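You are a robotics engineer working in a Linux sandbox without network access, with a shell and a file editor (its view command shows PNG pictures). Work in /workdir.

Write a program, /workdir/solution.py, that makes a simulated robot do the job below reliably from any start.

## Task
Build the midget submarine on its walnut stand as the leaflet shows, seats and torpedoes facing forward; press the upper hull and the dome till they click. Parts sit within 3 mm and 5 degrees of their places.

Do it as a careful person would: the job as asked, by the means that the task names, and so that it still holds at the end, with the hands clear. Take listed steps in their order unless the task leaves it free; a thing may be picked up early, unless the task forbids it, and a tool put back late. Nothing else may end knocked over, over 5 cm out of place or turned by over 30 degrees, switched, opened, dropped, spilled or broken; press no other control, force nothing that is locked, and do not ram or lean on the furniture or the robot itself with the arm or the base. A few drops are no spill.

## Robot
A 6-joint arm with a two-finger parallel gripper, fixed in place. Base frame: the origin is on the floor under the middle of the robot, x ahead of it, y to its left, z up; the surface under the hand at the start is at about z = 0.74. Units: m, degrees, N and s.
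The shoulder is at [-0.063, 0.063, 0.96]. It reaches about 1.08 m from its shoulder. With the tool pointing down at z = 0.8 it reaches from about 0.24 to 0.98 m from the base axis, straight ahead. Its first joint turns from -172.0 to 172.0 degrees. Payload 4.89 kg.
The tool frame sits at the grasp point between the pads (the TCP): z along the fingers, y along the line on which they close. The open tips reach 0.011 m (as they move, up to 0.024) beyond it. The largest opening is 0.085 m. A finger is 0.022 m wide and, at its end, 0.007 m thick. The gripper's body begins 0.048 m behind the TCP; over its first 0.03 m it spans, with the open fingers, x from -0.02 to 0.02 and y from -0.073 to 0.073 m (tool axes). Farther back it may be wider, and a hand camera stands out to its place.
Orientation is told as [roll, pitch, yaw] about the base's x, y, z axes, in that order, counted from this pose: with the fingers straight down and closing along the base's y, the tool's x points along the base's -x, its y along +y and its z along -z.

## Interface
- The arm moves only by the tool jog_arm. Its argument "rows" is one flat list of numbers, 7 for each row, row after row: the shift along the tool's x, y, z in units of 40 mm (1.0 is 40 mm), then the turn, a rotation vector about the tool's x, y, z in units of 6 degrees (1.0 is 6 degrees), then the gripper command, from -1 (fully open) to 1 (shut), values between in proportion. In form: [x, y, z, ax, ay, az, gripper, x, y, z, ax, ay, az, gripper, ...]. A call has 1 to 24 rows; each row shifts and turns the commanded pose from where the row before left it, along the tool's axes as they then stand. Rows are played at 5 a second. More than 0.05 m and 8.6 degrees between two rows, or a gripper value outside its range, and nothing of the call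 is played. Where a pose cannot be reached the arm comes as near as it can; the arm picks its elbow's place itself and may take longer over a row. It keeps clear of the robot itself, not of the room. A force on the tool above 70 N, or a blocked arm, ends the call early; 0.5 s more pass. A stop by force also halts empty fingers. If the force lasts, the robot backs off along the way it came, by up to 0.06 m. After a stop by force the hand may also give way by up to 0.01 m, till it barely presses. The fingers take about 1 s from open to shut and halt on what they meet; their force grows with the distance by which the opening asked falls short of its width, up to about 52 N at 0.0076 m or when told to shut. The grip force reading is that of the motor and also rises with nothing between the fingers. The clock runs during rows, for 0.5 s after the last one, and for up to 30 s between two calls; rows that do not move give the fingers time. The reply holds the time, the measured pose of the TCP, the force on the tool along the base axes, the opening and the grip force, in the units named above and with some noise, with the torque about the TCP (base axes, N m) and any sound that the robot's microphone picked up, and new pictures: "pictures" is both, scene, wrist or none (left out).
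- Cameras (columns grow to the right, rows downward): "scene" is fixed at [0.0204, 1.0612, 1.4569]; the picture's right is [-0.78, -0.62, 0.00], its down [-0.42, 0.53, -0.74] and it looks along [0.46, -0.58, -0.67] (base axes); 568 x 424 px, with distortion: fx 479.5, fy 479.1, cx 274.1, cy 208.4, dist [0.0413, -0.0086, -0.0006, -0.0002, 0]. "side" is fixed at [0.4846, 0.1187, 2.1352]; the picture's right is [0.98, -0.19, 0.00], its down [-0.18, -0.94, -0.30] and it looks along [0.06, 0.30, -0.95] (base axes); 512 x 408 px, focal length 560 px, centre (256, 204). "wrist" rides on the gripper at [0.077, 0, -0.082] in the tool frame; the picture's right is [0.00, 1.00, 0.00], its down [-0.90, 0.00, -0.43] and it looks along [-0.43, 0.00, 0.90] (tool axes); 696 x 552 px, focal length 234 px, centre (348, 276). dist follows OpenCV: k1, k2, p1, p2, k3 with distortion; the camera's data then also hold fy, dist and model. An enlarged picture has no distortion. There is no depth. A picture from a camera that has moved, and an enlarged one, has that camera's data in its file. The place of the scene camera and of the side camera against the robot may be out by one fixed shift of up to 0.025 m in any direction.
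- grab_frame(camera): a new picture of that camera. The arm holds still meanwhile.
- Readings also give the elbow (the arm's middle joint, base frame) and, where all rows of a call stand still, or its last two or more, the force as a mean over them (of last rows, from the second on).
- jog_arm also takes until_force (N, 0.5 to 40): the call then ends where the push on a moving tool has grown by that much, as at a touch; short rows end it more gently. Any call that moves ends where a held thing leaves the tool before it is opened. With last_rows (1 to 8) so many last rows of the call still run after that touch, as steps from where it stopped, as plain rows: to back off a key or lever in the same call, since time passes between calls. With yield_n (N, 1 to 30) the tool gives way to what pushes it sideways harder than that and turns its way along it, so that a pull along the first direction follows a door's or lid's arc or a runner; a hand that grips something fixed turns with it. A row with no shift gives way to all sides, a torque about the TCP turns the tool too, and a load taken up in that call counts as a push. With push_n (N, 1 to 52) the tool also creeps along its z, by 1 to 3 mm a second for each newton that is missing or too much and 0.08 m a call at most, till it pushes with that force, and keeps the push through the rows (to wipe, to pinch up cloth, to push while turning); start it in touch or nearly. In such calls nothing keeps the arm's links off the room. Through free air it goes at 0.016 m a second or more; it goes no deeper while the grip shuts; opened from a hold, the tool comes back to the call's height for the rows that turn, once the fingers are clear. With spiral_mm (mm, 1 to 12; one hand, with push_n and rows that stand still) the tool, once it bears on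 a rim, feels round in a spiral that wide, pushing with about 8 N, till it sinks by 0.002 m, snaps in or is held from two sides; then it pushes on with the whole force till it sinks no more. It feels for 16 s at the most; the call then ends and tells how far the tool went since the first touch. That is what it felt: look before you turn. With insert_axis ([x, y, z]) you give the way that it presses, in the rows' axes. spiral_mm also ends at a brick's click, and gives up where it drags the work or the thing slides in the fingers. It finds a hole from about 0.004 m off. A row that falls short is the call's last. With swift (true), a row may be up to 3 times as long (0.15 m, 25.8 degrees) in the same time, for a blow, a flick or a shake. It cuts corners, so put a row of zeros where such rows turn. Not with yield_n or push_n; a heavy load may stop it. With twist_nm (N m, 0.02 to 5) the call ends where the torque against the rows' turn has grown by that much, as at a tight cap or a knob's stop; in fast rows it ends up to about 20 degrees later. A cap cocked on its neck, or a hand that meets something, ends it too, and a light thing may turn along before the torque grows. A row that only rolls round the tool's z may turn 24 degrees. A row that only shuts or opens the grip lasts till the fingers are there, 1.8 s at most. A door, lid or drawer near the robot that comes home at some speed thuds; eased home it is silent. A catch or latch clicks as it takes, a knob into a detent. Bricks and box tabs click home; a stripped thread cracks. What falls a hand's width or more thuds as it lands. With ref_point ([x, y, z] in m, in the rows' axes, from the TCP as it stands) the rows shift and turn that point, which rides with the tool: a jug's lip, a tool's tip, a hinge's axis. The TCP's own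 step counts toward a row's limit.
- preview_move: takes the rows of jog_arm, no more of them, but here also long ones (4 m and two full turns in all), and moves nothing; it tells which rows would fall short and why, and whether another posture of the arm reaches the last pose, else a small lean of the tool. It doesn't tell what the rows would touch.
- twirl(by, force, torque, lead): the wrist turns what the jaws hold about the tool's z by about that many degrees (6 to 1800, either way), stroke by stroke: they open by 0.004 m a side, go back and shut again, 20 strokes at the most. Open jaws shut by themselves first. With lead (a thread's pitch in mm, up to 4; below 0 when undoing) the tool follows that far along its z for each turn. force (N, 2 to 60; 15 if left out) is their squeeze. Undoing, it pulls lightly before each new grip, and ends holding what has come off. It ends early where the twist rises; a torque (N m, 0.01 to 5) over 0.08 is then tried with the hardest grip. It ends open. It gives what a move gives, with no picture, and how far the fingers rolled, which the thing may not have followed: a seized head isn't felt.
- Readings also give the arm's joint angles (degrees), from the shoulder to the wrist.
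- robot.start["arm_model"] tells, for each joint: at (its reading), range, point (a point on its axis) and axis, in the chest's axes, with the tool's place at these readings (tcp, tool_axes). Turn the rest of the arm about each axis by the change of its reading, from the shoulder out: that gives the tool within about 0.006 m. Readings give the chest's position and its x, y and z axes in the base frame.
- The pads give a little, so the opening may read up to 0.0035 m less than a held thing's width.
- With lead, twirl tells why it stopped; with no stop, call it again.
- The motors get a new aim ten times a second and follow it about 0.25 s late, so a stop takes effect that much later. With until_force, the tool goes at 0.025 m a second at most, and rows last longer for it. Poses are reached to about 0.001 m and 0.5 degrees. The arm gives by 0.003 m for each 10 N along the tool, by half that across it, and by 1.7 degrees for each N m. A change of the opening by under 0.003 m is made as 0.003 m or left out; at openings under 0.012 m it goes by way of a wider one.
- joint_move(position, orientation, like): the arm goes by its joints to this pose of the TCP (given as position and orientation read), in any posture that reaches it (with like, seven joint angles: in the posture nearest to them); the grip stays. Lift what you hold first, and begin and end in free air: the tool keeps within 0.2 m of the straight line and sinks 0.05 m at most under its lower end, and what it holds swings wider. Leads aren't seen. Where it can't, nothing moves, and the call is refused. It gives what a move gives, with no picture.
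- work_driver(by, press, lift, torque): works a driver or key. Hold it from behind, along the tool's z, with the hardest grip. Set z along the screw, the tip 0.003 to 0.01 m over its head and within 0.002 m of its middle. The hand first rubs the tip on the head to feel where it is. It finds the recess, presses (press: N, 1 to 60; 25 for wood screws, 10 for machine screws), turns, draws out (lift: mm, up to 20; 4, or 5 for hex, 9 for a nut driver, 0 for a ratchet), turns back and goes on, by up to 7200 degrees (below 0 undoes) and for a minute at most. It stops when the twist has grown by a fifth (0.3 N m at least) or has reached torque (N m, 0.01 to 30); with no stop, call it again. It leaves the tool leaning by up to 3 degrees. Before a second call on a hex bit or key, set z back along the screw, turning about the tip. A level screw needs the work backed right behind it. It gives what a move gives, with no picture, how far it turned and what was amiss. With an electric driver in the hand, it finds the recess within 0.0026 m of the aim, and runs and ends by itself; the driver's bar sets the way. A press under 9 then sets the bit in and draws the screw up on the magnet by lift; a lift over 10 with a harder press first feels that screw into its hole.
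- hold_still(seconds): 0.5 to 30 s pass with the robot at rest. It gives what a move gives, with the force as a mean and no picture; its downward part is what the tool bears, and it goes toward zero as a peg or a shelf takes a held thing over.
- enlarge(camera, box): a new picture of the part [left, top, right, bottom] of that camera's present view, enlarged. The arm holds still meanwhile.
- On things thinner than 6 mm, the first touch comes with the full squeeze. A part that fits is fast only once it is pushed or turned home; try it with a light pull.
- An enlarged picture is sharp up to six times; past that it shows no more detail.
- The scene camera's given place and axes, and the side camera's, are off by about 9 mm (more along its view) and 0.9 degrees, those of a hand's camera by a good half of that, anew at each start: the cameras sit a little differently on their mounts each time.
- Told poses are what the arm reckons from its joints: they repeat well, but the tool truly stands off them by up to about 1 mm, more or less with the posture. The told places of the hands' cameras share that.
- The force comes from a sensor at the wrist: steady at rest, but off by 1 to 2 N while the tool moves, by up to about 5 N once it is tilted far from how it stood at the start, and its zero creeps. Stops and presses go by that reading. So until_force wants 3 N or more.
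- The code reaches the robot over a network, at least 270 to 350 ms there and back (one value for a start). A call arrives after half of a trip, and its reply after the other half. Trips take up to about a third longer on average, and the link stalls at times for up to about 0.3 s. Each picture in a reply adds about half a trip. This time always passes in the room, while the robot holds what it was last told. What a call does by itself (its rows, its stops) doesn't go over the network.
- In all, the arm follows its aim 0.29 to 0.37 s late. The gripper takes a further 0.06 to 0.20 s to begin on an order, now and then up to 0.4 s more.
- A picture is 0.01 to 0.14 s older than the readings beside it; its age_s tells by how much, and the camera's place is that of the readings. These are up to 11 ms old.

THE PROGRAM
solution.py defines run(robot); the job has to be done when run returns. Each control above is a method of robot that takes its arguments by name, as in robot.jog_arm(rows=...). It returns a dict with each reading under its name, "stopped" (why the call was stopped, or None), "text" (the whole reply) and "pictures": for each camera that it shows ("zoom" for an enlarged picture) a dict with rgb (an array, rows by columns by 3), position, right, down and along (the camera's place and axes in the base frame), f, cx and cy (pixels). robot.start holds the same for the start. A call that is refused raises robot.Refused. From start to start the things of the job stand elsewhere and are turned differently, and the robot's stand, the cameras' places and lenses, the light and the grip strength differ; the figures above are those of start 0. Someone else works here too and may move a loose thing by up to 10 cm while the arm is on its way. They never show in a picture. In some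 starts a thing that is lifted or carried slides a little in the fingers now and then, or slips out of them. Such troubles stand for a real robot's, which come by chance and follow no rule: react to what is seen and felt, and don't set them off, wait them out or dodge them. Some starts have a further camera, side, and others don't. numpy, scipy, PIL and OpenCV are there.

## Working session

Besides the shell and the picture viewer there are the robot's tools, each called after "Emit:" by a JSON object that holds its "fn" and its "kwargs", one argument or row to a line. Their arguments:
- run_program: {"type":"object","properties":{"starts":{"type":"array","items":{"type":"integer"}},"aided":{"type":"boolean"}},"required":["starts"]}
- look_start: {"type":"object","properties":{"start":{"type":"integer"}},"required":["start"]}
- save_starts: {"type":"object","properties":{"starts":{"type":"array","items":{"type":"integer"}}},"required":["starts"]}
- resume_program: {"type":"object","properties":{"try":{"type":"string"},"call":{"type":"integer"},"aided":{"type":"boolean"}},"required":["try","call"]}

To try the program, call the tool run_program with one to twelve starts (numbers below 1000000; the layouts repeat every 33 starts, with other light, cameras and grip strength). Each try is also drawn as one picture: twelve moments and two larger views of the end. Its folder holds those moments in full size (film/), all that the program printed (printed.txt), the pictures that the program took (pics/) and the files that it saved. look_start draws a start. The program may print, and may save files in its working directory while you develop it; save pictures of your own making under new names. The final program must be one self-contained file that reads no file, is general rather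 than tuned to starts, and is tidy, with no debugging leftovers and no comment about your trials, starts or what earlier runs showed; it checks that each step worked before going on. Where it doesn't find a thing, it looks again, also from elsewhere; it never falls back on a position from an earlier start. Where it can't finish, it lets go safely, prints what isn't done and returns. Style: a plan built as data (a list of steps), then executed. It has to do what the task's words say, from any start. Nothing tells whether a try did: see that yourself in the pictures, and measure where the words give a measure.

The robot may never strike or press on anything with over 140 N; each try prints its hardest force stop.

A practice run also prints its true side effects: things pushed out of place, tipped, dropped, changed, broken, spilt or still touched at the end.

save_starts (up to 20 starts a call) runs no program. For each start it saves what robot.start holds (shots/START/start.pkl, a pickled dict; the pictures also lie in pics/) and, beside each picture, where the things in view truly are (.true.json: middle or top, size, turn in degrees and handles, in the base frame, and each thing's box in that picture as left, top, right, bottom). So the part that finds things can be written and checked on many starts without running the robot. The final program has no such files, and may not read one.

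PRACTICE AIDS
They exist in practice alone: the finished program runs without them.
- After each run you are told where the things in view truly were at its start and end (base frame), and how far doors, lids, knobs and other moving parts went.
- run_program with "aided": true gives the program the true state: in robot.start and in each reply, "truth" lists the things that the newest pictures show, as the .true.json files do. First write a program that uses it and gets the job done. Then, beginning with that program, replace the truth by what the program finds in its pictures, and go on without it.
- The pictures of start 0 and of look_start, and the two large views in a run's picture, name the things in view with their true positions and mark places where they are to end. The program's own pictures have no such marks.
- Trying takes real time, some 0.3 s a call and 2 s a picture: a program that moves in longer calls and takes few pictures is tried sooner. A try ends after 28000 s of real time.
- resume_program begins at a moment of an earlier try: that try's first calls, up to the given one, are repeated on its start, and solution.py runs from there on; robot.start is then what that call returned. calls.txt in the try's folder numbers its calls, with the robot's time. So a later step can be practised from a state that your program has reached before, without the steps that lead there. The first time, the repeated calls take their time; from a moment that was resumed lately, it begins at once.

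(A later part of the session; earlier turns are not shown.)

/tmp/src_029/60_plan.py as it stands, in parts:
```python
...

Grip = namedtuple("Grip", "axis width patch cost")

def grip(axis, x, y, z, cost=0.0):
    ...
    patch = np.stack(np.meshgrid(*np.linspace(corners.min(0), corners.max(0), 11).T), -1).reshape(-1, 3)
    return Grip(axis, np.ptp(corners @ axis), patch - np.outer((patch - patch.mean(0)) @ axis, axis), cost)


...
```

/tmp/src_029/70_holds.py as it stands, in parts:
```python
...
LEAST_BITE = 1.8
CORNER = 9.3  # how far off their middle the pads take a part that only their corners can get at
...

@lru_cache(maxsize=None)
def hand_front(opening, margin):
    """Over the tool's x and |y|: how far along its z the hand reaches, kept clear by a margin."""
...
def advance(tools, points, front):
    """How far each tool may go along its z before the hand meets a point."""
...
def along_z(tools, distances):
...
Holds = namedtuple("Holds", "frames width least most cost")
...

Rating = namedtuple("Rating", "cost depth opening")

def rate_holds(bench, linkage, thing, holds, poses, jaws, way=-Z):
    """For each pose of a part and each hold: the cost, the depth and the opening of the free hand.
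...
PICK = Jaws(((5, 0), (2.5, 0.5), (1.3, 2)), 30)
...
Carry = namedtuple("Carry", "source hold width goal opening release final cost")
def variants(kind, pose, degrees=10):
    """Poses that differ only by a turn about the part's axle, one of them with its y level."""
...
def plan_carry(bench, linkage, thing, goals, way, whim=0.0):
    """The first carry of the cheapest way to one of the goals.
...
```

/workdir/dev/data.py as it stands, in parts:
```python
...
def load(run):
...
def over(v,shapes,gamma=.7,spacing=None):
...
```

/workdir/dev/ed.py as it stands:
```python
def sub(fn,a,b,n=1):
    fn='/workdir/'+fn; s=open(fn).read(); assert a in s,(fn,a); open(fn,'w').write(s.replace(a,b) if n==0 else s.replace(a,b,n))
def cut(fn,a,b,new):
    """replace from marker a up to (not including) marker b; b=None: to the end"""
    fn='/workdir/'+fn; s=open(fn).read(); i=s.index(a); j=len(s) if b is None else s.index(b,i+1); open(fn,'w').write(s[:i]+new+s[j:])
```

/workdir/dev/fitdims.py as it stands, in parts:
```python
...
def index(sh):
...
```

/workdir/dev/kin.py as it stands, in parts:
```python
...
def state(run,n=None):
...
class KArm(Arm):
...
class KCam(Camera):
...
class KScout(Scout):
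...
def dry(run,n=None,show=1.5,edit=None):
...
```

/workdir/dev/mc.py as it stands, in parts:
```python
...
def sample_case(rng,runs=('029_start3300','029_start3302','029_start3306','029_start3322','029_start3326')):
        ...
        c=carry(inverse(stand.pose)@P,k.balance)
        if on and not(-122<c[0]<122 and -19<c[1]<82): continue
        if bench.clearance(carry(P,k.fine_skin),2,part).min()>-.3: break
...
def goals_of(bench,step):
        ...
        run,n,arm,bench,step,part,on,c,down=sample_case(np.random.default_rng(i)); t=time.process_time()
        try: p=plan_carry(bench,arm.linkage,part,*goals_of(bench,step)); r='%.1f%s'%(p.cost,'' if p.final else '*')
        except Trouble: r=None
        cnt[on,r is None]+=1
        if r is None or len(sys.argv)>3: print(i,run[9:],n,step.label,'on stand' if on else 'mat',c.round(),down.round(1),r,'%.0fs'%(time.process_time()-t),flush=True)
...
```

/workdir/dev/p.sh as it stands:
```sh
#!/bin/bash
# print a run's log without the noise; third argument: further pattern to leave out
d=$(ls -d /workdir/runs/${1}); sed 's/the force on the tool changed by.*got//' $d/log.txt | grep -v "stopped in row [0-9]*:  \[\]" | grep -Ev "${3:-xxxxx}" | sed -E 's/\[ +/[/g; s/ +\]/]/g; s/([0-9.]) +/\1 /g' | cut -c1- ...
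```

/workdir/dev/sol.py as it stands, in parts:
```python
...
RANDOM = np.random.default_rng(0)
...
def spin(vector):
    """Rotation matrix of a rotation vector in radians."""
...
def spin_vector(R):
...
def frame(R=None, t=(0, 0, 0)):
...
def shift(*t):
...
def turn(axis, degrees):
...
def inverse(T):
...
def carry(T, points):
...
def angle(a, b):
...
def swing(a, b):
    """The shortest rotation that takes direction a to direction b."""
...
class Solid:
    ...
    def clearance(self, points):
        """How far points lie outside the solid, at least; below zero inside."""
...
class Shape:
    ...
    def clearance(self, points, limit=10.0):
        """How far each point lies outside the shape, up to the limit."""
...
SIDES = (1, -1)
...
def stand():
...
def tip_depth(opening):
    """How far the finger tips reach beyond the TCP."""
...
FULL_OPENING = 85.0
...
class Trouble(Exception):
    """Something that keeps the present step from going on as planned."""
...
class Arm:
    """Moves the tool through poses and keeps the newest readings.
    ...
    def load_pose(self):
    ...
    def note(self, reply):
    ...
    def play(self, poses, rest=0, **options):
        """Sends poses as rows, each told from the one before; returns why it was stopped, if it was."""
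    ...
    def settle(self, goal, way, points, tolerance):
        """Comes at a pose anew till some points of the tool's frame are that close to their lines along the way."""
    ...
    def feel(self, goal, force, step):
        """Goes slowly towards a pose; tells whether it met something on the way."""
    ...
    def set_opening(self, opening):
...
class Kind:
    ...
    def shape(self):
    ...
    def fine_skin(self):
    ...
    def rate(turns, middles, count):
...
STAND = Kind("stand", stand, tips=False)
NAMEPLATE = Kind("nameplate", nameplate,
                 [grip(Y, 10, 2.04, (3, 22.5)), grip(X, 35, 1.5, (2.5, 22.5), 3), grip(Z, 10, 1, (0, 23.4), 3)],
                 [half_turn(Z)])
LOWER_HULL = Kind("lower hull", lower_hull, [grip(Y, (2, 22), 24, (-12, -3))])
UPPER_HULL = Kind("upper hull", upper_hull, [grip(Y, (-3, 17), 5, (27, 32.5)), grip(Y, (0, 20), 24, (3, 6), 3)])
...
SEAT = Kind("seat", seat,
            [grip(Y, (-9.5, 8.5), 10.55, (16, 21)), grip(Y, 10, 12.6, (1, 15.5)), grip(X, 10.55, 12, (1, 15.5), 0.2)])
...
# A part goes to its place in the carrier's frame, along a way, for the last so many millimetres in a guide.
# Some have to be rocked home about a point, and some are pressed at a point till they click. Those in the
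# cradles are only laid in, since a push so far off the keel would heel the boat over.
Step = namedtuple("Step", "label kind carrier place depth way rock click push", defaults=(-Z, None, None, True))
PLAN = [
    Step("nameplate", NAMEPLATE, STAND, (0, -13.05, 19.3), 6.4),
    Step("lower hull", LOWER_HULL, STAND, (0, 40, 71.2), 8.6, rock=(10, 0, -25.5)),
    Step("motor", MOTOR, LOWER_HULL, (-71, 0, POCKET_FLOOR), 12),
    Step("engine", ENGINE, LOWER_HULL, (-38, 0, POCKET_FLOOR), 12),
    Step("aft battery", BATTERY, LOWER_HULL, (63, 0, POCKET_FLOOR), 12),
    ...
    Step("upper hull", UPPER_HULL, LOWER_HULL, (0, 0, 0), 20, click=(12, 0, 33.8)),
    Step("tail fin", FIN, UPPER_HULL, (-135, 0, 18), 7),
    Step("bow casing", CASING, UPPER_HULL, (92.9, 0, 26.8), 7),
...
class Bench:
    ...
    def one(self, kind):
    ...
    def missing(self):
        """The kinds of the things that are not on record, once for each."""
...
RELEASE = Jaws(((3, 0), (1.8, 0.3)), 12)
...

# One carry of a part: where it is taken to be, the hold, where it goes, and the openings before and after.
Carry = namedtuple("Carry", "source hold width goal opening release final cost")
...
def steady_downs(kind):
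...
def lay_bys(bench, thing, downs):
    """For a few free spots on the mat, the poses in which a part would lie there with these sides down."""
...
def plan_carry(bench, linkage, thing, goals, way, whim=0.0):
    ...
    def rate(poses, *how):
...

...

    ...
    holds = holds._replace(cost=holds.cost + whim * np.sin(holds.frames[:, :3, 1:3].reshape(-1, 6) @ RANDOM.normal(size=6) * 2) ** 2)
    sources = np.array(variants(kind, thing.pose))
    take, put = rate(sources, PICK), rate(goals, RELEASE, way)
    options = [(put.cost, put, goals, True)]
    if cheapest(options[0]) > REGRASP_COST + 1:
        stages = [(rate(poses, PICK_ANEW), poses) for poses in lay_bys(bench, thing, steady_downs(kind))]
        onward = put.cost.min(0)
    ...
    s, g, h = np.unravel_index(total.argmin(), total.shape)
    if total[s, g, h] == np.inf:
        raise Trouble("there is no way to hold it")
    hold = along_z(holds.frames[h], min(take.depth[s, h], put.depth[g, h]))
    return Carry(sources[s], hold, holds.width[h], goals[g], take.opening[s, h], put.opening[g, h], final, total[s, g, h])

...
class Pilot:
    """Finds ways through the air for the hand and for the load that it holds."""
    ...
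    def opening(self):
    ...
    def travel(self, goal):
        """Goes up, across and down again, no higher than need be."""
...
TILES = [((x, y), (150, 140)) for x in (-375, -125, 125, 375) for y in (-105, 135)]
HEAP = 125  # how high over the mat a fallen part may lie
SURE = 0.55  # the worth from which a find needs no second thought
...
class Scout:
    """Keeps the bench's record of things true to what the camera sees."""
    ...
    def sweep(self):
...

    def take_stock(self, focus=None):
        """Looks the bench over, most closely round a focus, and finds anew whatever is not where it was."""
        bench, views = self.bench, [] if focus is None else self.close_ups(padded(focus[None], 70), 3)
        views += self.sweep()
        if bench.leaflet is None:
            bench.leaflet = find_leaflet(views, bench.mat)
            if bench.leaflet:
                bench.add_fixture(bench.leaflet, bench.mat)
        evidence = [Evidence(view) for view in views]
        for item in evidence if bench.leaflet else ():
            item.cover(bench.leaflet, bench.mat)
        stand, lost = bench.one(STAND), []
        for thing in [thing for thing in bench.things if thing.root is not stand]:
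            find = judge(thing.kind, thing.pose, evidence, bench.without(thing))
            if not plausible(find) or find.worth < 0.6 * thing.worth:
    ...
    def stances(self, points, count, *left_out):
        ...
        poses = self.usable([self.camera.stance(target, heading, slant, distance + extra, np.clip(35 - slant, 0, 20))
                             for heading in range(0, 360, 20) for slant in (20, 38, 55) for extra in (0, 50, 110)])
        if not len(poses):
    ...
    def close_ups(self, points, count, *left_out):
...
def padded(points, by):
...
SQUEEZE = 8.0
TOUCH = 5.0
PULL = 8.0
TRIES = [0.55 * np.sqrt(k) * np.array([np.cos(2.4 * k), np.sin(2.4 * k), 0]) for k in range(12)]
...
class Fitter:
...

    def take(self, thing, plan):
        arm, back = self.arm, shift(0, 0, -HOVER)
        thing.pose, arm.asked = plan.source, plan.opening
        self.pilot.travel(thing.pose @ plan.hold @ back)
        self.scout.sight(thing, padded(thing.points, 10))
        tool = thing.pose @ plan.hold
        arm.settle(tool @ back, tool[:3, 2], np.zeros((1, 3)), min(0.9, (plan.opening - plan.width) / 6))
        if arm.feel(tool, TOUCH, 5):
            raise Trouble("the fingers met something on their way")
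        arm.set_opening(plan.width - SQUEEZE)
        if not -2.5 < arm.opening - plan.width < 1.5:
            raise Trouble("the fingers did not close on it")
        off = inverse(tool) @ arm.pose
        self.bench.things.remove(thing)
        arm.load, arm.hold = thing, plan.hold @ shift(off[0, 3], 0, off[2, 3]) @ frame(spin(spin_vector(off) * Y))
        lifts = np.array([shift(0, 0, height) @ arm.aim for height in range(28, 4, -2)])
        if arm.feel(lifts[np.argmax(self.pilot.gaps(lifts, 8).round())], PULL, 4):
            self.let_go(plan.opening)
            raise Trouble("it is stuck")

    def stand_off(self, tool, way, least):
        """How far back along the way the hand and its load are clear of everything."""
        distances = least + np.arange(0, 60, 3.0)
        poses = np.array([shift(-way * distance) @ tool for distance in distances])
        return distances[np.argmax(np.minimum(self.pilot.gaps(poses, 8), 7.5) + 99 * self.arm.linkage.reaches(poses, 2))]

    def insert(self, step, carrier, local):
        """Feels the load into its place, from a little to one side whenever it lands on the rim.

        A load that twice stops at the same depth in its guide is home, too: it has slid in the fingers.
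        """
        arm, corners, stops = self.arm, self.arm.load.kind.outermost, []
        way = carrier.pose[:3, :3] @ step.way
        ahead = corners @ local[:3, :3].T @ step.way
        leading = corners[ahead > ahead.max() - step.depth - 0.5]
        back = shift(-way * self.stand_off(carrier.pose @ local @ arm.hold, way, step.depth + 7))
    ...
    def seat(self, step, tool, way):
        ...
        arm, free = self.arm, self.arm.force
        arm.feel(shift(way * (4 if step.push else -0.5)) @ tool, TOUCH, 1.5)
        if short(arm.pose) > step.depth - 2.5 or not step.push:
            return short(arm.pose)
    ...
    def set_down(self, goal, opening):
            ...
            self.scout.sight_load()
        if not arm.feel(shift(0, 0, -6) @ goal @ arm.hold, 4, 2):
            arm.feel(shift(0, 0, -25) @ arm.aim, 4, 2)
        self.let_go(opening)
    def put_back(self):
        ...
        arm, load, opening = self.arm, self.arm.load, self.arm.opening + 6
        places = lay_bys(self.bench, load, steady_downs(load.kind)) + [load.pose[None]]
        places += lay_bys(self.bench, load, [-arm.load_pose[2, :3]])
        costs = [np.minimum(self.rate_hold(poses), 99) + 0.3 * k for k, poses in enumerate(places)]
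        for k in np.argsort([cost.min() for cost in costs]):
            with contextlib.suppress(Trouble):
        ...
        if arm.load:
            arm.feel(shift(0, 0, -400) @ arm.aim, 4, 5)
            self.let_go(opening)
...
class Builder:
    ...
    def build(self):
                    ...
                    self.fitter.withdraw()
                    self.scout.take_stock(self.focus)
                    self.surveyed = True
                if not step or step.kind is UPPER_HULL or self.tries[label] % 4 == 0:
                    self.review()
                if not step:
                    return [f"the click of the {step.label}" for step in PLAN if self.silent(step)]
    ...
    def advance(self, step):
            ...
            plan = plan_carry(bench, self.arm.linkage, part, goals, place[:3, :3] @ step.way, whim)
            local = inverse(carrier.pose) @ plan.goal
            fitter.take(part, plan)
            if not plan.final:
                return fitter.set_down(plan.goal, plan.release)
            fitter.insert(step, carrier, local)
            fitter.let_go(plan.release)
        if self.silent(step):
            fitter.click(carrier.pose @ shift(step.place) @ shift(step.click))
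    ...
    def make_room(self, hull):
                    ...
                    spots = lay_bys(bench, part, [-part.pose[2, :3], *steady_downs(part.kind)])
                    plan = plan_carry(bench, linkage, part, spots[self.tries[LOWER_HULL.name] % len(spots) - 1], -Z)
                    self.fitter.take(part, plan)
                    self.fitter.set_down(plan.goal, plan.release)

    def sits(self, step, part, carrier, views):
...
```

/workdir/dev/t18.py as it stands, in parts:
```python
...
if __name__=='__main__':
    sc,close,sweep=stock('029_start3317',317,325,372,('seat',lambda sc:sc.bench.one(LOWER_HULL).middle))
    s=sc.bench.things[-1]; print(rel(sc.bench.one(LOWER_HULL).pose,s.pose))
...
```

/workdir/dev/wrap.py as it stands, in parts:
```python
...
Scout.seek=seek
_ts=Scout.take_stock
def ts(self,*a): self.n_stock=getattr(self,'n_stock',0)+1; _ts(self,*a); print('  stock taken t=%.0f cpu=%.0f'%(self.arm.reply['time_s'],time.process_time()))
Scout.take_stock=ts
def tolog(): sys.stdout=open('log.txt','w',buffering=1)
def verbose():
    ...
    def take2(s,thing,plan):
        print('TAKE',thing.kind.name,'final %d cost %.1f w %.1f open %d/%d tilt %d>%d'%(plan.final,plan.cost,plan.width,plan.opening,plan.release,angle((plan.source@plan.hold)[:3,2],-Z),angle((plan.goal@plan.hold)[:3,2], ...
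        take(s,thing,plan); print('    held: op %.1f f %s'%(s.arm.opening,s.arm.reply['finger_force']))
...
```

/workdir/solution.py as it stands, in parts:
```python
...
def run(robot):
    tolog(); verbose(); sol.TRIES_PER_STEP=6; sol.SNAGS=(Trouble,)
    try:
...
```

```bash
cd /workdir; tail -1 /tmp/mc0.txt /tmp/mc1.txt 2>/dev/null; tail -qn1 /tmp/mc0.txt /tmp/mc1.txt; cp -r src /tmp/src_030a; python - <<'E'
import sys; sys.path.insert(0,'dev')
from ed import *
sub('src/60_plan.py','Grip = namedtuple("Grip", "axis width patch cost")','# The pads close along an axis to a width; the patches, drawn midway between them, are where they have to bear.\nGrip = namedtuple("Grip", "axis width patches cost")')
sub('src/60_plan.py',"patch - np.outer((patch - patch.mean(0)) @ axis, axis), cost)","[patch - np.outer((patch - patch.mean(0)) @ axis, axis)], cost)")
cut('src/70_holds.py','@lru_cache(maxsize=None)\ndef holds_of','Rating = namedtuple','''def holds_by(kind, grips):
    rows = []
    for axis, width, patches, cost in grips:
        centre, tip = np.mean([patch.mean(0) for patch in patches], 0), tip_depth(width)
        corner_cost = 0.3 if kind.axle is None else 2.0
        wider = kind.fine_skin[np.abs((kind.fine_skin - centre) @ axis) > width / 2 + 0.7]
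        for degrees, flip, aside in itertools.product(range(0, 360, 15), (0, 180), (0, -CORNER, CORNER)):
            tool = shift(centre) @ swing(Y, axis) @ turn(Y, degrees) @ turn(Z, flip) @ shift(aside, 0, 0)
            depths = [local[np.abs(local[:, 0]) < 10.5, 2] for local in (carry(inverse(tool), patch) for patch in patches)]
            if all(map(len, depths)):
                first, last = np.max([np.percentile(some, (10, 100)) for some in depths], 0)
                most = min(np.clip(last + 1, first + 7, first + 18) - tip,
                           advance(tool[None], wider, hand_front(round(width), 0))[0] - 0.6,
                           advance(tool[None], kind.fine_skin, hand_front(min(round(width + 2.5), 85), 0))[0] - 0.6)
                if most >= first + LEAST_BITE - tip:
                    rows.append((tool, width, first + LEAST_BITE - tip, most, cost + bool(aside) * corner_cost))
    return Holds(*map(np.array, zip(*rows)))


@lru_cache(maxsize=None)
def holds_of(kind):
    return holds_by(kind, kind.grips)


def pinches(thing):
    """Makeshift grips on whatever stands out farthest to two sides of a part as it lies."""
    skin = thing.kind.fine_skin
    for yaw in range(0, 180, 15):
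        axis = carry(turn(Z, yaw), X) @ thing.pose[:3, :3]
        along = skin @ axis - ((skin @ axis).max() + (skin @ axis).min()) / 2
        patches = [(skin - np.outer(along, axis))[side * along > along.max() - 1] for side in SIDES]
        if along.max() < FULL_OPENING / 2 - 3:
            yield Grip(axis, 2 * along.max(), patches, 2 + 3 * cdist(*patches).min() / along.max())


''')
open('src/70_holds.py','a').write('''

def plan_rescue(bench, linkage, thing, whim):
    """A carry that just draws a part out of a tight spot, by any grip at all."""
    holds = holds_by(thing.kind, [*thing.kind.grips, *pinches(thing)])
    take = rate_holds(bench, linkage, thing, holds, thing.pose[None], PICK, np.zeros(3))
    cost = take.cost[0] + whim * RANDOM.random(len(holds.cost))
    if cost[h := cost.argmin()] == np.inf:
        raise Trouble("there is no way to hold it")
    return Carry(thing.pose, along_z(holds.frames[h], take.depth[0, h]), holds.width[h], None, take.opening[0, h], None, False, cost[h])
''')
sub('dev/mc.py',"        if on and not(","""        land=carry(stand.pose,np.r_[c[:2]+rng.normal(size=2)*18,0])+np.outer(np.arange(36,120,4),Z)
        if bench.clearance(land,20,part).min()<k.shape.radius*.3: continue
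        if on and not(""")
sub('dev/mc.py',"""        try: p=plan_carry(bench,arm.linkage,part,*goals_of(bench,step)); r='%.1f%s'%(p.cost,'' if p.final else '*')
        except Trouble: r=None
        cnt[on,r is None]+=1""","""        reg=rate_holds(bench,arm.linkage,part,holds_of(part.kind),np.array(variants(part.kind,part.pose)),PICK).cost.min(); r='%.1f'%reg
        if reg==np.inf:
            try: p=plan_rescue(bench,arm.linkage,part,0); r='pinch %.1f'%p.cost
            except Trouble: r=None
        cnt[bool(on),'fail' if r is None else 'pinch' if reg==np.inf else 'ok']+=1""")
E
./build.sh; cd dev; (OMP_NUM_THREADS=1 timeout 560 python mc.py 0 150 > /tmp/mc0.txt 2>&1 &  OMP_NUM_THREADS=1 timeout 560 python mc.py 200 150 > /tmp/mc1.txt 2>&1; wait); cat /tmp/mc0.txt /tmp/mc1.txt
```

```text
86 3300 164 aft battery mat [147.  54.  13.] [ 0. -1.  0.] None 9s
178 3306 500 air mast on stand [71. 10. 25.] [-1.   0.1 -0.1] None 9s
0 3326 813 tail fin on stand [-119.   70.   24.] [ 0.  -1.   0.2] None 4s
41 3326 943 periscope mat [-44.  91.   5.] [-0.8 -0.6 -0. ] None 1s
42 3300 623 periscope mat [-45. 105.   5.] [-0.9  0.4 -0. ] None 1s
46 3306 587 propeller on stand [30. 78. 24.] [-1. -0.  0.] None 3s
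56 3302 476 air mast on stand [31. 59. 25.] [-0.1 -1.  -0.1] None 2s
59 3322 405 bow casing on stand [-9. 59. 27.] [ 0. -1.  0.] None 1s
60 3300 235 fore seat on stand [120.  69.  28.] [-1.  0. -0.] None 1s
68 3306 316 aft bulkhead mat [ 40. 116.   2.] [ 1.  0. -0.] None 1s
84 3322 487 periscope on stand [55. 14. 24.] [-0.4 -0.9  0. ] None 2s
133 3302 239 aft seat on stand [41. 75. 31.] [-0. -1. -0.] None 1s
148 3300 528 bow casing mat [ 32. 120.   7.] [ 0.  0. -1.] None 1s
{(True, 'fail'): 7, (False, 'ok'): 91, (False, 'pinch'): 10, (True, 'ok'): 30, (True, 'pinch'): 8, (False, 'fail'): 4}
87 3322 373 tail fin on stand [-1. 21. 24.] [-0.   1.   0.2] None 19s
{(True, True): 28, (False, False): 35, (False, True): 7, (True, False): 20}
202 3300 261 aft bulkhead on stand [-13.  77.  34.] [-0.  -0.2  1. ] None 3s
203 3302 524 dome on stand [-67.  12.  28.] [-0.3 -0.5  0.8] None 3s
212 3300 479 tail fin mat [106. 116.   6.] [ 0.  -1.   0.2] None 1s
218 3306 528 periscope on stand [-48.  73.  24.] [1.  0.1 0. ] None 2s
228 3322 433 conning tower on stand [18. 75. 33.] [-0.  1.  0.] None 1s
231 3302 381 tail fin on stand [-22.  66.  30.] [0.8 0.  0.6] None 1s
240 3326 813 tail fin on stand [ 7. 76. 31.] [-1. -0. -0.] None 1s
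242 3306 587 propeller on stand [-55.  76.  33.] [ 0.   0.9 -0.5] None 4s
251 3300 479 tail fin mat [141.  53.  12.] [-0. -0. -1.] None 1s
259 3302 409 bow casing on stand [76. -9. 25.] [ 0.  0. -1.] None 1s
260 3326 1089 propeller on stand [87. 67. 33.] [-0.   0.8  0.6] None 4s
265 3322 220 aft seat on stand [-14.  70.  29.] [ 0.  0. -1.] None 1s
275 3326 943 periscope on stand [93. 64. 24.] [-1.  -0.1 -0. ] None 2s
281 3306 291 fore seat on stand [-76.  60.  29.] [ 0.  0. -1.] None 1s
303 3306 173 aft battery on stand [-59.  79.  32.] [-0. -0.  1.] None 1s
310 3326 841 bow casing on stand [23.  6. 27.] [ 0.  1. -0.] None 1s
311 3302 148 engine on stand [90. 80. 31.] [ 0. -1. -0.] None 1s
318 3326 919 air mast on stand [97. 29. 25.] [-0.6 -0.8 -0.1] None 2s
326 3306 587 propeller on stand [-61.  79.  33.] [-0.  -1.   0.3] None 4s
{(False, 'ok'): 85, (True, 'fail'): 17, (False, 'fail'): 2, (True, 'pinch'): 8, (True, 'ok'): 27, (False, 'pinch'): 11}
180 3302 381 tail fin on stand [-110.   62.   24.] [-0.   1.   0.2] None 19s
186 3300 479 tail fin mat [ -7. 103.   6.] [ 0.  -1.   0.2] None 19s
189 3302 309 fore bulkhead mat [-47. -47.  16.] [-0.  -0.2  1. ] None 12s
{(True, False): 19, (False, False): 37, (True, True): 27, (False, True): 7}
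```

```bash
cd /workdir; for r in 3300 3302 3306 3322 3326 3329; do dev/p.sh 029_start$r 150 "^    (sight|measure|align|square|held|load)|ODD" | awk '/^TAKE tail fin final 1/{p=1} /before bow/{p=0} p' | grep -Ev "checkpoint|stock" | head -8; done; sed -n 1,3p runs/029_start3300/calls.txt | cut -c1-200
```

```text
TAKE tail fin final 1 cost 14.2 w 3.7 open 14/10 tilt 66>60 tip [-6.9 -0. 20.5] axis [0. 1. 0.] #506 t=1169
  press 9 0.4:5 1.5:6 2.7:5 2.1:4 1.4:2
  in -2.5 t[-0.27 0.26 -1.18] r[0.11 -0.01 0.14] #522
  RESULT tail fin square t[0.69 0.06 0.03] r[0. -0. 0.17] 0.64/183
TAKE tail fin final 1 cost 1.1 w 12.9 open 23/19 tilt 15>14 tip [9. -0. 3.3] axis [0. 1. 0.] #385 t=927
  press 9 0.4:5 1.5:5 2.8:7 2.2:5 1.9:1
  in -1.9 t[-0.07 -0.06 -1.02] r[0.09 -0.03 -0.02] #403
  RESULT tail fin square t[0.27 -0.03 -0.17] r[0. -0. 0.29] 0.41/173
TAKE tail fin final 1 cost 0.1 w 12.9 open 23/19 tilt 0>0 tip [0. -0. 0.7] axis [0. 1. 0.] #420 t=1012
  press 9 0.3:4 1.2:6 2.5:6 2.0:3 1.6:1
  in -2.6 t[-0.33 0.51 -1.71] r[0.26 -0.01 0.05] #437
  RESULT tail fin square t[0.22 0.07 -0.29] r[0. -0. 0.31] 0.54/172
TAKE tail fin final 1 cost 0.4 w 12.9 open 23/19 tilt 12>15 tip [0.6 -0. 3.5] axis [0. 1. 0.] #382 t=901
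  press 9 0.7:4 1.9:4 1.1:4 1.1:3
  in -2.6 t[-0.82 0.56 -1.73] r[0.13 -0.28 -0.19] #399
  RESULT tail fin square t[0.09 -0.1 -0.32] r[0. -0. -0.03] 0.41/173
TAKE tail fin final 1 cost -0.0 w 12.9 open 23/19 tilt 0>0 tip [0. -0. 0.8] axis [0. -1. 0.] #817 t=1954
  press 9 0.1:4 0.5:6 1.0:8 0.8:3 0.4:2
  in -1.5 t[-0.43 0.27 -0.91] r[-0.09 -0.02 -0.15] #835
  RESULT tail fin square t[0.24 0.07 0.04] r[0. 0. -0.05] 0.69/220
TAKE tail fin final 1 cost -0.0 w 12.9 open 23/19 tilt 0>0 tip [0. -0. 0.7] axis [0. -1. 0.] #622 t=1429
  press 9 0.5:5 1.1:5 2.5:5 1.8:3 1.8:2
  in -2.3 t[-0.05 0.3 -1.62] r[-0.28 -0. 0.08] #638
  RESULT tail fin FREE t[1.65 1.31 -2.01] r[0.82 -1.57 -1.01] 0.78/186
tail fin: it does not sit in its place
  RESULT tail fin FREE t[2.33 0.02 -2.12] r[0.59 -1.54 0.07] 0.70/187
TAKE tail fin final 1 cost 0.0 w 12.9 open 23/19 tilt 1>0 tip [0. -0. 2.8] axis [0. -1. 0.] #694 t=1569
tail fin: the upper hull is not where it was
1 4.2 s jog_arm
2 4.5 s enlarge
3 5.1 s enlarge
```

```bash
cd /workdir; python - <<'E'
import sys; sys.path.insert(0,'dev')
from ed import *
sub('src/60_plan.py','''are pressed at a point till they click. Those in the
# cradles are only laid in, since a push so far off the keel would heel the boat over.''','''are pressed at a point till they click. The fin and
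# the torpedoes are only laid on, since a push so far from the pillars would tip the boat.''')
sub('src/60_plan.py','(-135, 0, 18), 7),','(-135, 0, 18), 7, push=False),')
sub('src/70_holds.py','''    if total[s, g, h] == np.inf:
        raise Trouble("there is no way to hold it")
    hold''','''    if total[s, g, h] == np.inf:
        return plan_rescue(bench, linkage, thing, whim)
    hold''')
sub('src/70_holds.py','''# One carry of a part: where it is taken to be, the hold, where it goes, and the openings before and after.''',
'''# One carry of a part: where it is taken to be, the hold, where it goes (None for any free spot), and the
# openings before and after.''')
sub('src/70_holds.py','''    sources = np.array(variants(kind, thing.pose))
    take, put = rate(sources, PICK), rate(goals, RELEASE, way)
''','''    sources = np.array(variants(kind, thing.pose))
    take, put = rate(sources, PICK), rate(goals, RELEASE, way)
    if take.cost.min() == np.inf:
        return plan_rescue(bench, linkage, thing, whim)
''')
cut('src/85_hands.py','    def take(self','    def stand_off','''    def take(self, thing, plan):
        arm, back, makeshift = self.arm, shift(0, 0, -HOVER), plan.goal is None
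        thing.pose, arm.asked = plan.source, plan.opening
        self.pilot.travel(thing.pose @ plan.hold @ back)
        with contextlib.suppress(*[Trouble] * makeshift):
            self.scout.sight(thing, padded(thing.points, 10))
        tool = thing.pose @ plan.hold
        arm.settle(tool @ back, tool[:3, 2], np.zeros((1, 3)), min(0.9, (plan.opening - plan.width) / 6))
        if arm.feel(tool, TOUCH, 5):
            raise Trouble("the fingers met something on their way")
        arm.set_opening(0 if makeshift else plan.width - SQUEEZE)
        if not min(plan.width - 2.5, 2.5 if makeshift else 99) < arm.opening < plan.width + 1.5:
            raise Trouble("the fingers did not close on it")
        off = inverse(tool) @ arm.pose
        self.bench.things.remove(thing)
        arm.load, arm.hold = thing, plan.hold @ shift(off[0, 3], 0, off[2, 3]) @ frame(spin(spin_vector(off) * Y))
        if arm.feel(self.lift_off([Z, -tool[:3, 2]] if makeshift else [Z]), PULL, 4):
            self.let_go(plan.opening)
            raise Trouble("it is stuck")

    def lift_off(self, ways):
        """A pose up to a finger's length along one of the ways, where the hand and its load have the most room."""
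        poses = np.array([shift(way * length) @ self.arm.aim for way in ways for length in range(6, 29, 2)])
        gaps = self.pilot.gaps(poses, 8).reshape(len(ways), -1)
        worth = gaps.round() + 3 * np.minimum.accumulate(np.minimum(gaps + 1, 0), 1)
        return poses[np.argmax(worth + np.linspace(0, 0.5, gaps.shape[1]))]

    def carry_aside(self, thing, plan):
        self.take(thing, plan)
        if plan.goal is None:
            self.put_back()
        else:
            self.set_down(plan.goal, plan.release)

''')
sub('src/85_hands.py',"@ tool, TOUCH, 1.5)\n        if short(arm.pose) > step","@ tool, TOUCH if step.push else LIGHT_TOUCH, 1.5)\n        if short(arm.pose) > step")
sub('src/85_hands.py',"TOUCH = 5.0\n","TOUCH, LIGHT_TOUCH = 5.0, 3.8\n")
sub('src/85_hands.py',"(0, 0, -6) @ goal @ arm.hold, 4, 2)","(0, 0, -6) @ goal @ arm.hold, LIGHT_TOUCH, 2)")
sub('src/85_hands.py',"(0, 0, -25) @ arm.aim, 4, 2)","(0, 0, -25) @ arm.aim, LIGHT_TOUCH, 2)")
sub('src/85_hands.py',"(0, 0, -400) @ arm.aim, 4, 5)","(0, 0, -400) @ arm.aim, LIGHT_TOUCH, 5)")
sub('src/85_hands.py','''        places = lay_bys(self.bench, load, steady_downs(load.kind)) + [load.pose[None]]
        places += lay_bys(self.bench, load, [-arm.load_pose[2, :3]])
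        costs = [np.minimum(self.rate_hold(poses), 99) + 0.3 * k for k, poses in enumerate(places)]
''','''        places = lay_bys(self.bench, load, steady_downs(load.kind)) + lay_bys(self.bench, load, [-arm.load_pose[2, :3]])
        costs = [np.minimum(self.rate_hold(poses), 99) + 0.3 * k for k, poses in enumerate(places)]
        places, costs = places + [load.pose[None]], costs + [np.array([20])]
''')
sub('src/90_build.py','''            local = inverse(carrier.pose) @ plan.goal
            fitter.take(part, plan)
            if not plan.final:
                return fitter.set_down(plan.goal, plan.release)
            fitter.insert(step, carrier, local)
''','''            if not plan.final:
                return fitter.carry_aside(part, plan)
            fitter.take(part, plan)
            fitter.insert(step, carrier, inverse(carrier.pose) @ plan.goal)
''')
sub('src/90_build.py','''                    plan = plan_carry(bench, linkage, part, spots[self.tries[LOWER_HULL.name] % len(spots) - 1], -Z)
                    self.fitter.take(part, plan)
                    self.fitter.set_down(plan.goal, plan.release)
''','''                    goals = spots[self.tries[LOWER_HULL.name] % len(spots) - 1]
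                    self.fitter.carry_aside(part, plan_carry(bench, linkage, part, goals, -Z))
''')
sub('src/90_build.py','''                    self.scout.take_stock(self.focus)
                    self.surveyed = True
                if not step or step.kind is UPPER_HULL or self.tries[label] % 4 == 0:
                    self.review()
''','''                    self.scout.take_stock(self.focus)
                if not self.surveyed or not step or step.kind is UPPER_HULL:
                    self.review()
                self.surveyed = True
''')
cut('src/80_scout.py','    def take_stock','        if bench.leaflet is None','''    def take_stock(self, focus=None):
        """Looks the bench over, most closely round a focus; if something stays missing, again and under the boat too."""
        for again in (False, True):
            views = [] if focus is None else self.close_ups(padded(focus[None], 70), 3)
            if again and (stand := self.bench.one(STAND)):
                views += self.close_ups(carry(stand.pose, UNDERSIDE), 4)
            self.account(views + self.sweep(), focus)
            if not self.bench.missing():
                break

    def account(self, views, focus):
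        """Finds anew whatever the views do not show where it was."""
        bench = self.bench
''')
sub('src/80_scout.py','HEAP = 125','UNDERSIDE = np.array([(x, y, 23) for x in range(-115, 116, 23) for y in (20, 40, 60)])  # of the boat, on the stand\nHEAP = 125')
sub('src/80_scout.py','for slant in (20, 38, 55) for','for slant in (20, 38, 55, 68) for')
sub('dev/wrap.py',"angle((plan.goal@plan.hold)[:3,2],-Z))","-1 if plan.goal is None else angle((plan.goal@plan.hold)[:3,2],-Z))")
sub('dev/wrap.py',"plan.opening,plan.release,","plan.opening,plan.release or -1,")
sub('dev/kin.py',"angle((plan.goal@plan.hold)[:3,2],-Z)","-1 if plan.goal is None else angle((plan.goal@plan.hold)[:3,2],-Z)")
sub('dev/wrap.py',"_ts=Scout.take_stock","_ts=Scout.account"); sub('dev/wrap.py',"Scout.take_stock=ts","Scout.account=ts")
E
./build.sh; cd dev; cat > t19.py <<'E'
from kin import *
import mc
for a in sys.argv[1:]:
    if ':' in a:
        run,n=a.split(':'); edit=None; n=int(n)
    else:
        run,n,arm,bench,step,part,on,c,down=mc.sample_case(np.random.default_rng(int(a))); k=bench.things.index(part)
        def edit(b): b.things[k].pose=part.pose
        print(a,step.label,c.round())
    import sol; P=sol.PLAN[:]; _,_,d=state(run,n); sol.PLAN[:]=P[:len(d['extra'])+1]
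    dry(run,n,0,edit); sol.PLAN[:]=P
E
cat > t20.py <<'E'
from kin import *
run,n='029_start3317',373
def edit(b):
    s=min([t for t in b.things if t.kind is SEAT],key=lambda t:t.worth); s.pose=b.one(LOWER_HULL).pose@frame(spin(np.radians([-87.48,37.71,33.18])),(2.76,-8.2,5.12))
import sol; sol.PLAN[:]=PLAN[:8]; dry(run,n,0,edit)
E
AUDIT=1 python t19.py 029_start3303:621; AUDIT=1 python t20.py; python mc.py 0 0 $(seq 1 40) | grep pinch
```

```text
029_start3303 left 0 rows 74s cpu 12s tail fin*(4.1 4>-1 w37/47) tail fin(13.4 26>74 w28/38)
029_start3317 left 0 rows 132s cpu 18s seat*(2.4 3>-1 w30/40) seat*(14.4 45>14 w25/35) seat(1.0 0>0 w21/31) seat(7.3 29>59 w21/31)
2 3326 285 aft seat mat [-55. 106.  11.] [1. 0. 0.] pinch 2.3 2s
6 3306 341 fore bulkhead mat [-40. 118.   2.] [-1. -0. -0.] pinch 2.8 1s
13 3326 1015 periscope mat [ 72. 117.   5.] [1.  0.1 0. ] pinch 4.1 2s
21 3302 524 dome on stand [-78.  80.  28.] [0.4 0.7 0.7] pinch 3.0 2s
22 3322 246 fore seat mat [ 31. -48.  10.] [-1.  0. -0.] pinch 3.1 1s
29 3306 341 fore bulkhead mat [ 38. 117.   2.] [-1. -0. -0.] pinch 3.1 1s
{(False, 'ok'): 26, (False, 'pinch'): 5, (True, 'ok'): 8, (True, 'pinch'): 1}
```

```bash
cd /workdir; cat >> dev/wrap.py <<'E'
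def sabotage(p=.35,most=8,seed=None):
    """practice only: lets go of a part in mid-carry, to exercise the recovery"""
    rng=np.random.default_rng(seed); ins,play=Fitter.insert,Arm.play; st=dict(seen=set(),n=0,armed=None)
    def ins2(s,step,*a):
        if step.label not in st['seen'] and st['n']<most and rng.random()<p: st['armed']=s.bench
        st['seen'].add(step.label)
        try: ins(s,step,*a)
        finally: st['armed']=None
    def play2(s,poses,*a,**k):
        b=st['armed']
        if not b or len(poses)<4: return play(s,poses,*a,**k)
        st['armed']=None; P=np.array([carry(inverse(b.one(STAND).pose)@T@inverse(s.hold),s.load.kind.shape.middle) for T in poses])
        w=np.r_[0,np.linalg.norm(np.diff(P[:,:2],axis=0),axis=1)]*np.where((np.abs(P[:,0])<190)&(np.abs(P[:,1]-35)<100),1,.12)+1e-6
        i=max(1,rng.choice(len(w),p=w/w.sum())-1); st['n']+=1; print('DROP',s.load.kind.name,'at',P[i].round(),'#%d'%s.robot.n)
        s.load=None; poses=[s.aim,*poses[:i+2]]; g=lambda o:float(np.clip(1-2*o/85,-1,1))
        rows=[[*q[:3,3]/40,*np.degrees(spin_vector(q))/6,g(s.asked+22 if j>=i else s.asked)] for j,q in enumerate(inverse(A)@B for A,B in zip(poses,poses[1:]))]
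        rows+=[[0]*6+[g(s.asked+22)]]*2; cut=max(len(rows)-24,0)
        for c in [rows[j:min(j+24,cut)] for j in range(0,cut,24)]+[rows[cut:]]: s.note(s.robot.jog_arm(rows=np.ravel(c).tolist()))
        s.aim=s.pose; s.asked=min(s.asked+22,85); raise Trouble('it slipped out of the fingers')
    Fitter.insert,Arm.play=ins2,play2
E
sed -i 's/tolog(); verbose(); sol.TRIES_PER_STEP=6/tolog(); verbose(); sabotage(); sol.TRIES_PER_STEP=8/' solution.py; cd dev; (OMP_NUM_THREADS=1 AUDIT=1 python kin.py 029_start3302 029_start3317 & OMP_NUM_THREADS=1 python t13.py | tail -8; wait); cat > /tmp/t.py <<'E'
import sys; sys.path.insert(0,'/workdir/dev')
from kin import *
import sol
sabotage(1)
class R:
    n=0
    def jog_arm(s,rows): print(len(rows)//7,rows[6::7]); return arm.reply
arm,bench,d=state('029_start3302'); arm.robot=R(); KArm.play=lambda s,poses,*a,**k:Arm.play(s,poses,*a,**k)
f=Fitter(KScout(KCam(arm),Pilot(arm,bench))); t=bench.one(NAMEPLATE); p=plan_carry(bench,arm.linkage,t,(bench.one(STAND).pose@shift(PLAN[0].place))[None],-Z)
bench.things.remove(t); arm.load,arm.hold=t,p.hold; arm.pose=arm.aim=shift(0,0,30)@t.pose@p.hold; arm.opening=4; arm.asked=0
try: f.insert(PLAN[0],bench.one(STAND),shift(PLAN[0].place))
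except Trouble as e: print(e)
E
python /tmp/t.py
```

```text
    measure stand #85: t[ 0.01 -0.    0.  ] r[-0. -0.  0.] sup 0.87 len 639
stand t[-0.02  0.05 -0.08] r[0.11 0.08 0.01] 1.305650234222412 392
    measure nameplate #85: t[ 0.   -0.01 -0.  ] r[-0.02  0.    0.  ] sup 0.82 len 156
nameplate t[-0.    0.01  0.  ] r[0.03 0.   0.  ] 1.3042099475860596 494
    measure motor #89: t[ 0.01 -0.01 -0.  ] r[-0.03 -0.02 -0.01] sup 0.83 len 332
motor t[0.   0.01 0.  ] r[ 0.01  0.   -0.  ] 2.931459665298462 494
    measure lower hull #103: t[ 0. -0. -0.] r[-0. -0. -0.] sup 0.75 len 2396
lower hull t[ 0. -0. -0.] r[-0. -0.  0.] 2.2814502716064453 494
     !! close (np.float64(-3.5000001631475524), 'upper hull', 55, 56, 0) ['advance', 'click', 'click', 'feel']
     !! close (np.float64(-3.5000001206611895), 'upper hull', 0, 16, 0) ['advance', 'click', 'click', 'move']
     !! close (np.float64(-3.4445356078691978), 'dome', 55, 56, 0) ['advance', 'click', 'click', 'feel']
     !! close (np.float64(-3.2692843886720686), 'dome', 0, 16, 0) ['advance', 'click', 'click', 'move']
029_start3302 left 0 rows 769s cpu 66s motor(1.9 20>29 w21/31) engine*(5.7 14>14 w35/45) battery*(13.9 45>45 w25/35) battery(4.8 45>45 w25/35) dome*(10.5 39>45 w21/32)
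     !! close (np.float64(-3.5000005443476843), 'upper hull', 55, 56, 0) ['advance', 'click', 'click', 'feel']
     !! close (np.float64(-3.5000004025904294), 'upper hull', 0, 16, 0) ['advance', 'click', 'click', 'move']
     !! close (np.float64(-3.725678668701957), 'dome', 52, 56, 0) ['advance', 'click', 'click', 'feel']
     !! close (np.float64(-3.32619681338591), 'dome', 0, 16, 0) ['advance', 'click', 'click', 'move']
029_start3317 left 0 rows 801s cpu 65s motor(8.1 59>29 w21/31) engine*(14.8 1>0 w35/45) engine*(9.6 45>44 w35/45) battery*(13.9 44>45 w25/35) battery(4.8 45>44 w25/35) seat(3.4 15>14 w21/31) bow casing*(14.6 0>0 w12/23) bow casing(8.7 59>30 w61/72)Traceback (most recent call last):
  File "/tmp/t.py", line 9, in <module>
    f=Fitter(KScout(KCam(arm),Pilot(arm,bench))); t=bench.one(NAMEPLATE); p=plan_carry(bench,arm.linkage,t,(bench.one(STAND).pose@shift(PLAN[0].place))[None],-Z)
                    ~~~~^^^^^
  File "/workdir/dev/sol.py", line 750, in __init__
    self.lens = View(arm.robot.start["pictures"]["wrist"])
                     ^^^^^^^^^^^^^^^
AttributeError: 'R' object has no attribute 'start'
```

```bash
cd /workdir/dev; sed -i 's/arm.robot=R();/R.start=arm.robot.start; arm.robot=R();/' /tmp/t.py; python /tmp/t.py 2>&1 | tail -5; cd ..
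```

```text
DROP nameplate at [ 38. -26.  60.] #0
8 [1.0, 1.0, 1.0, 1.0, 0.48235294117647054, 0.48235294117647054, 0.48235294117647054, 0.48235294117647054]
it slipped out of the fingers
```

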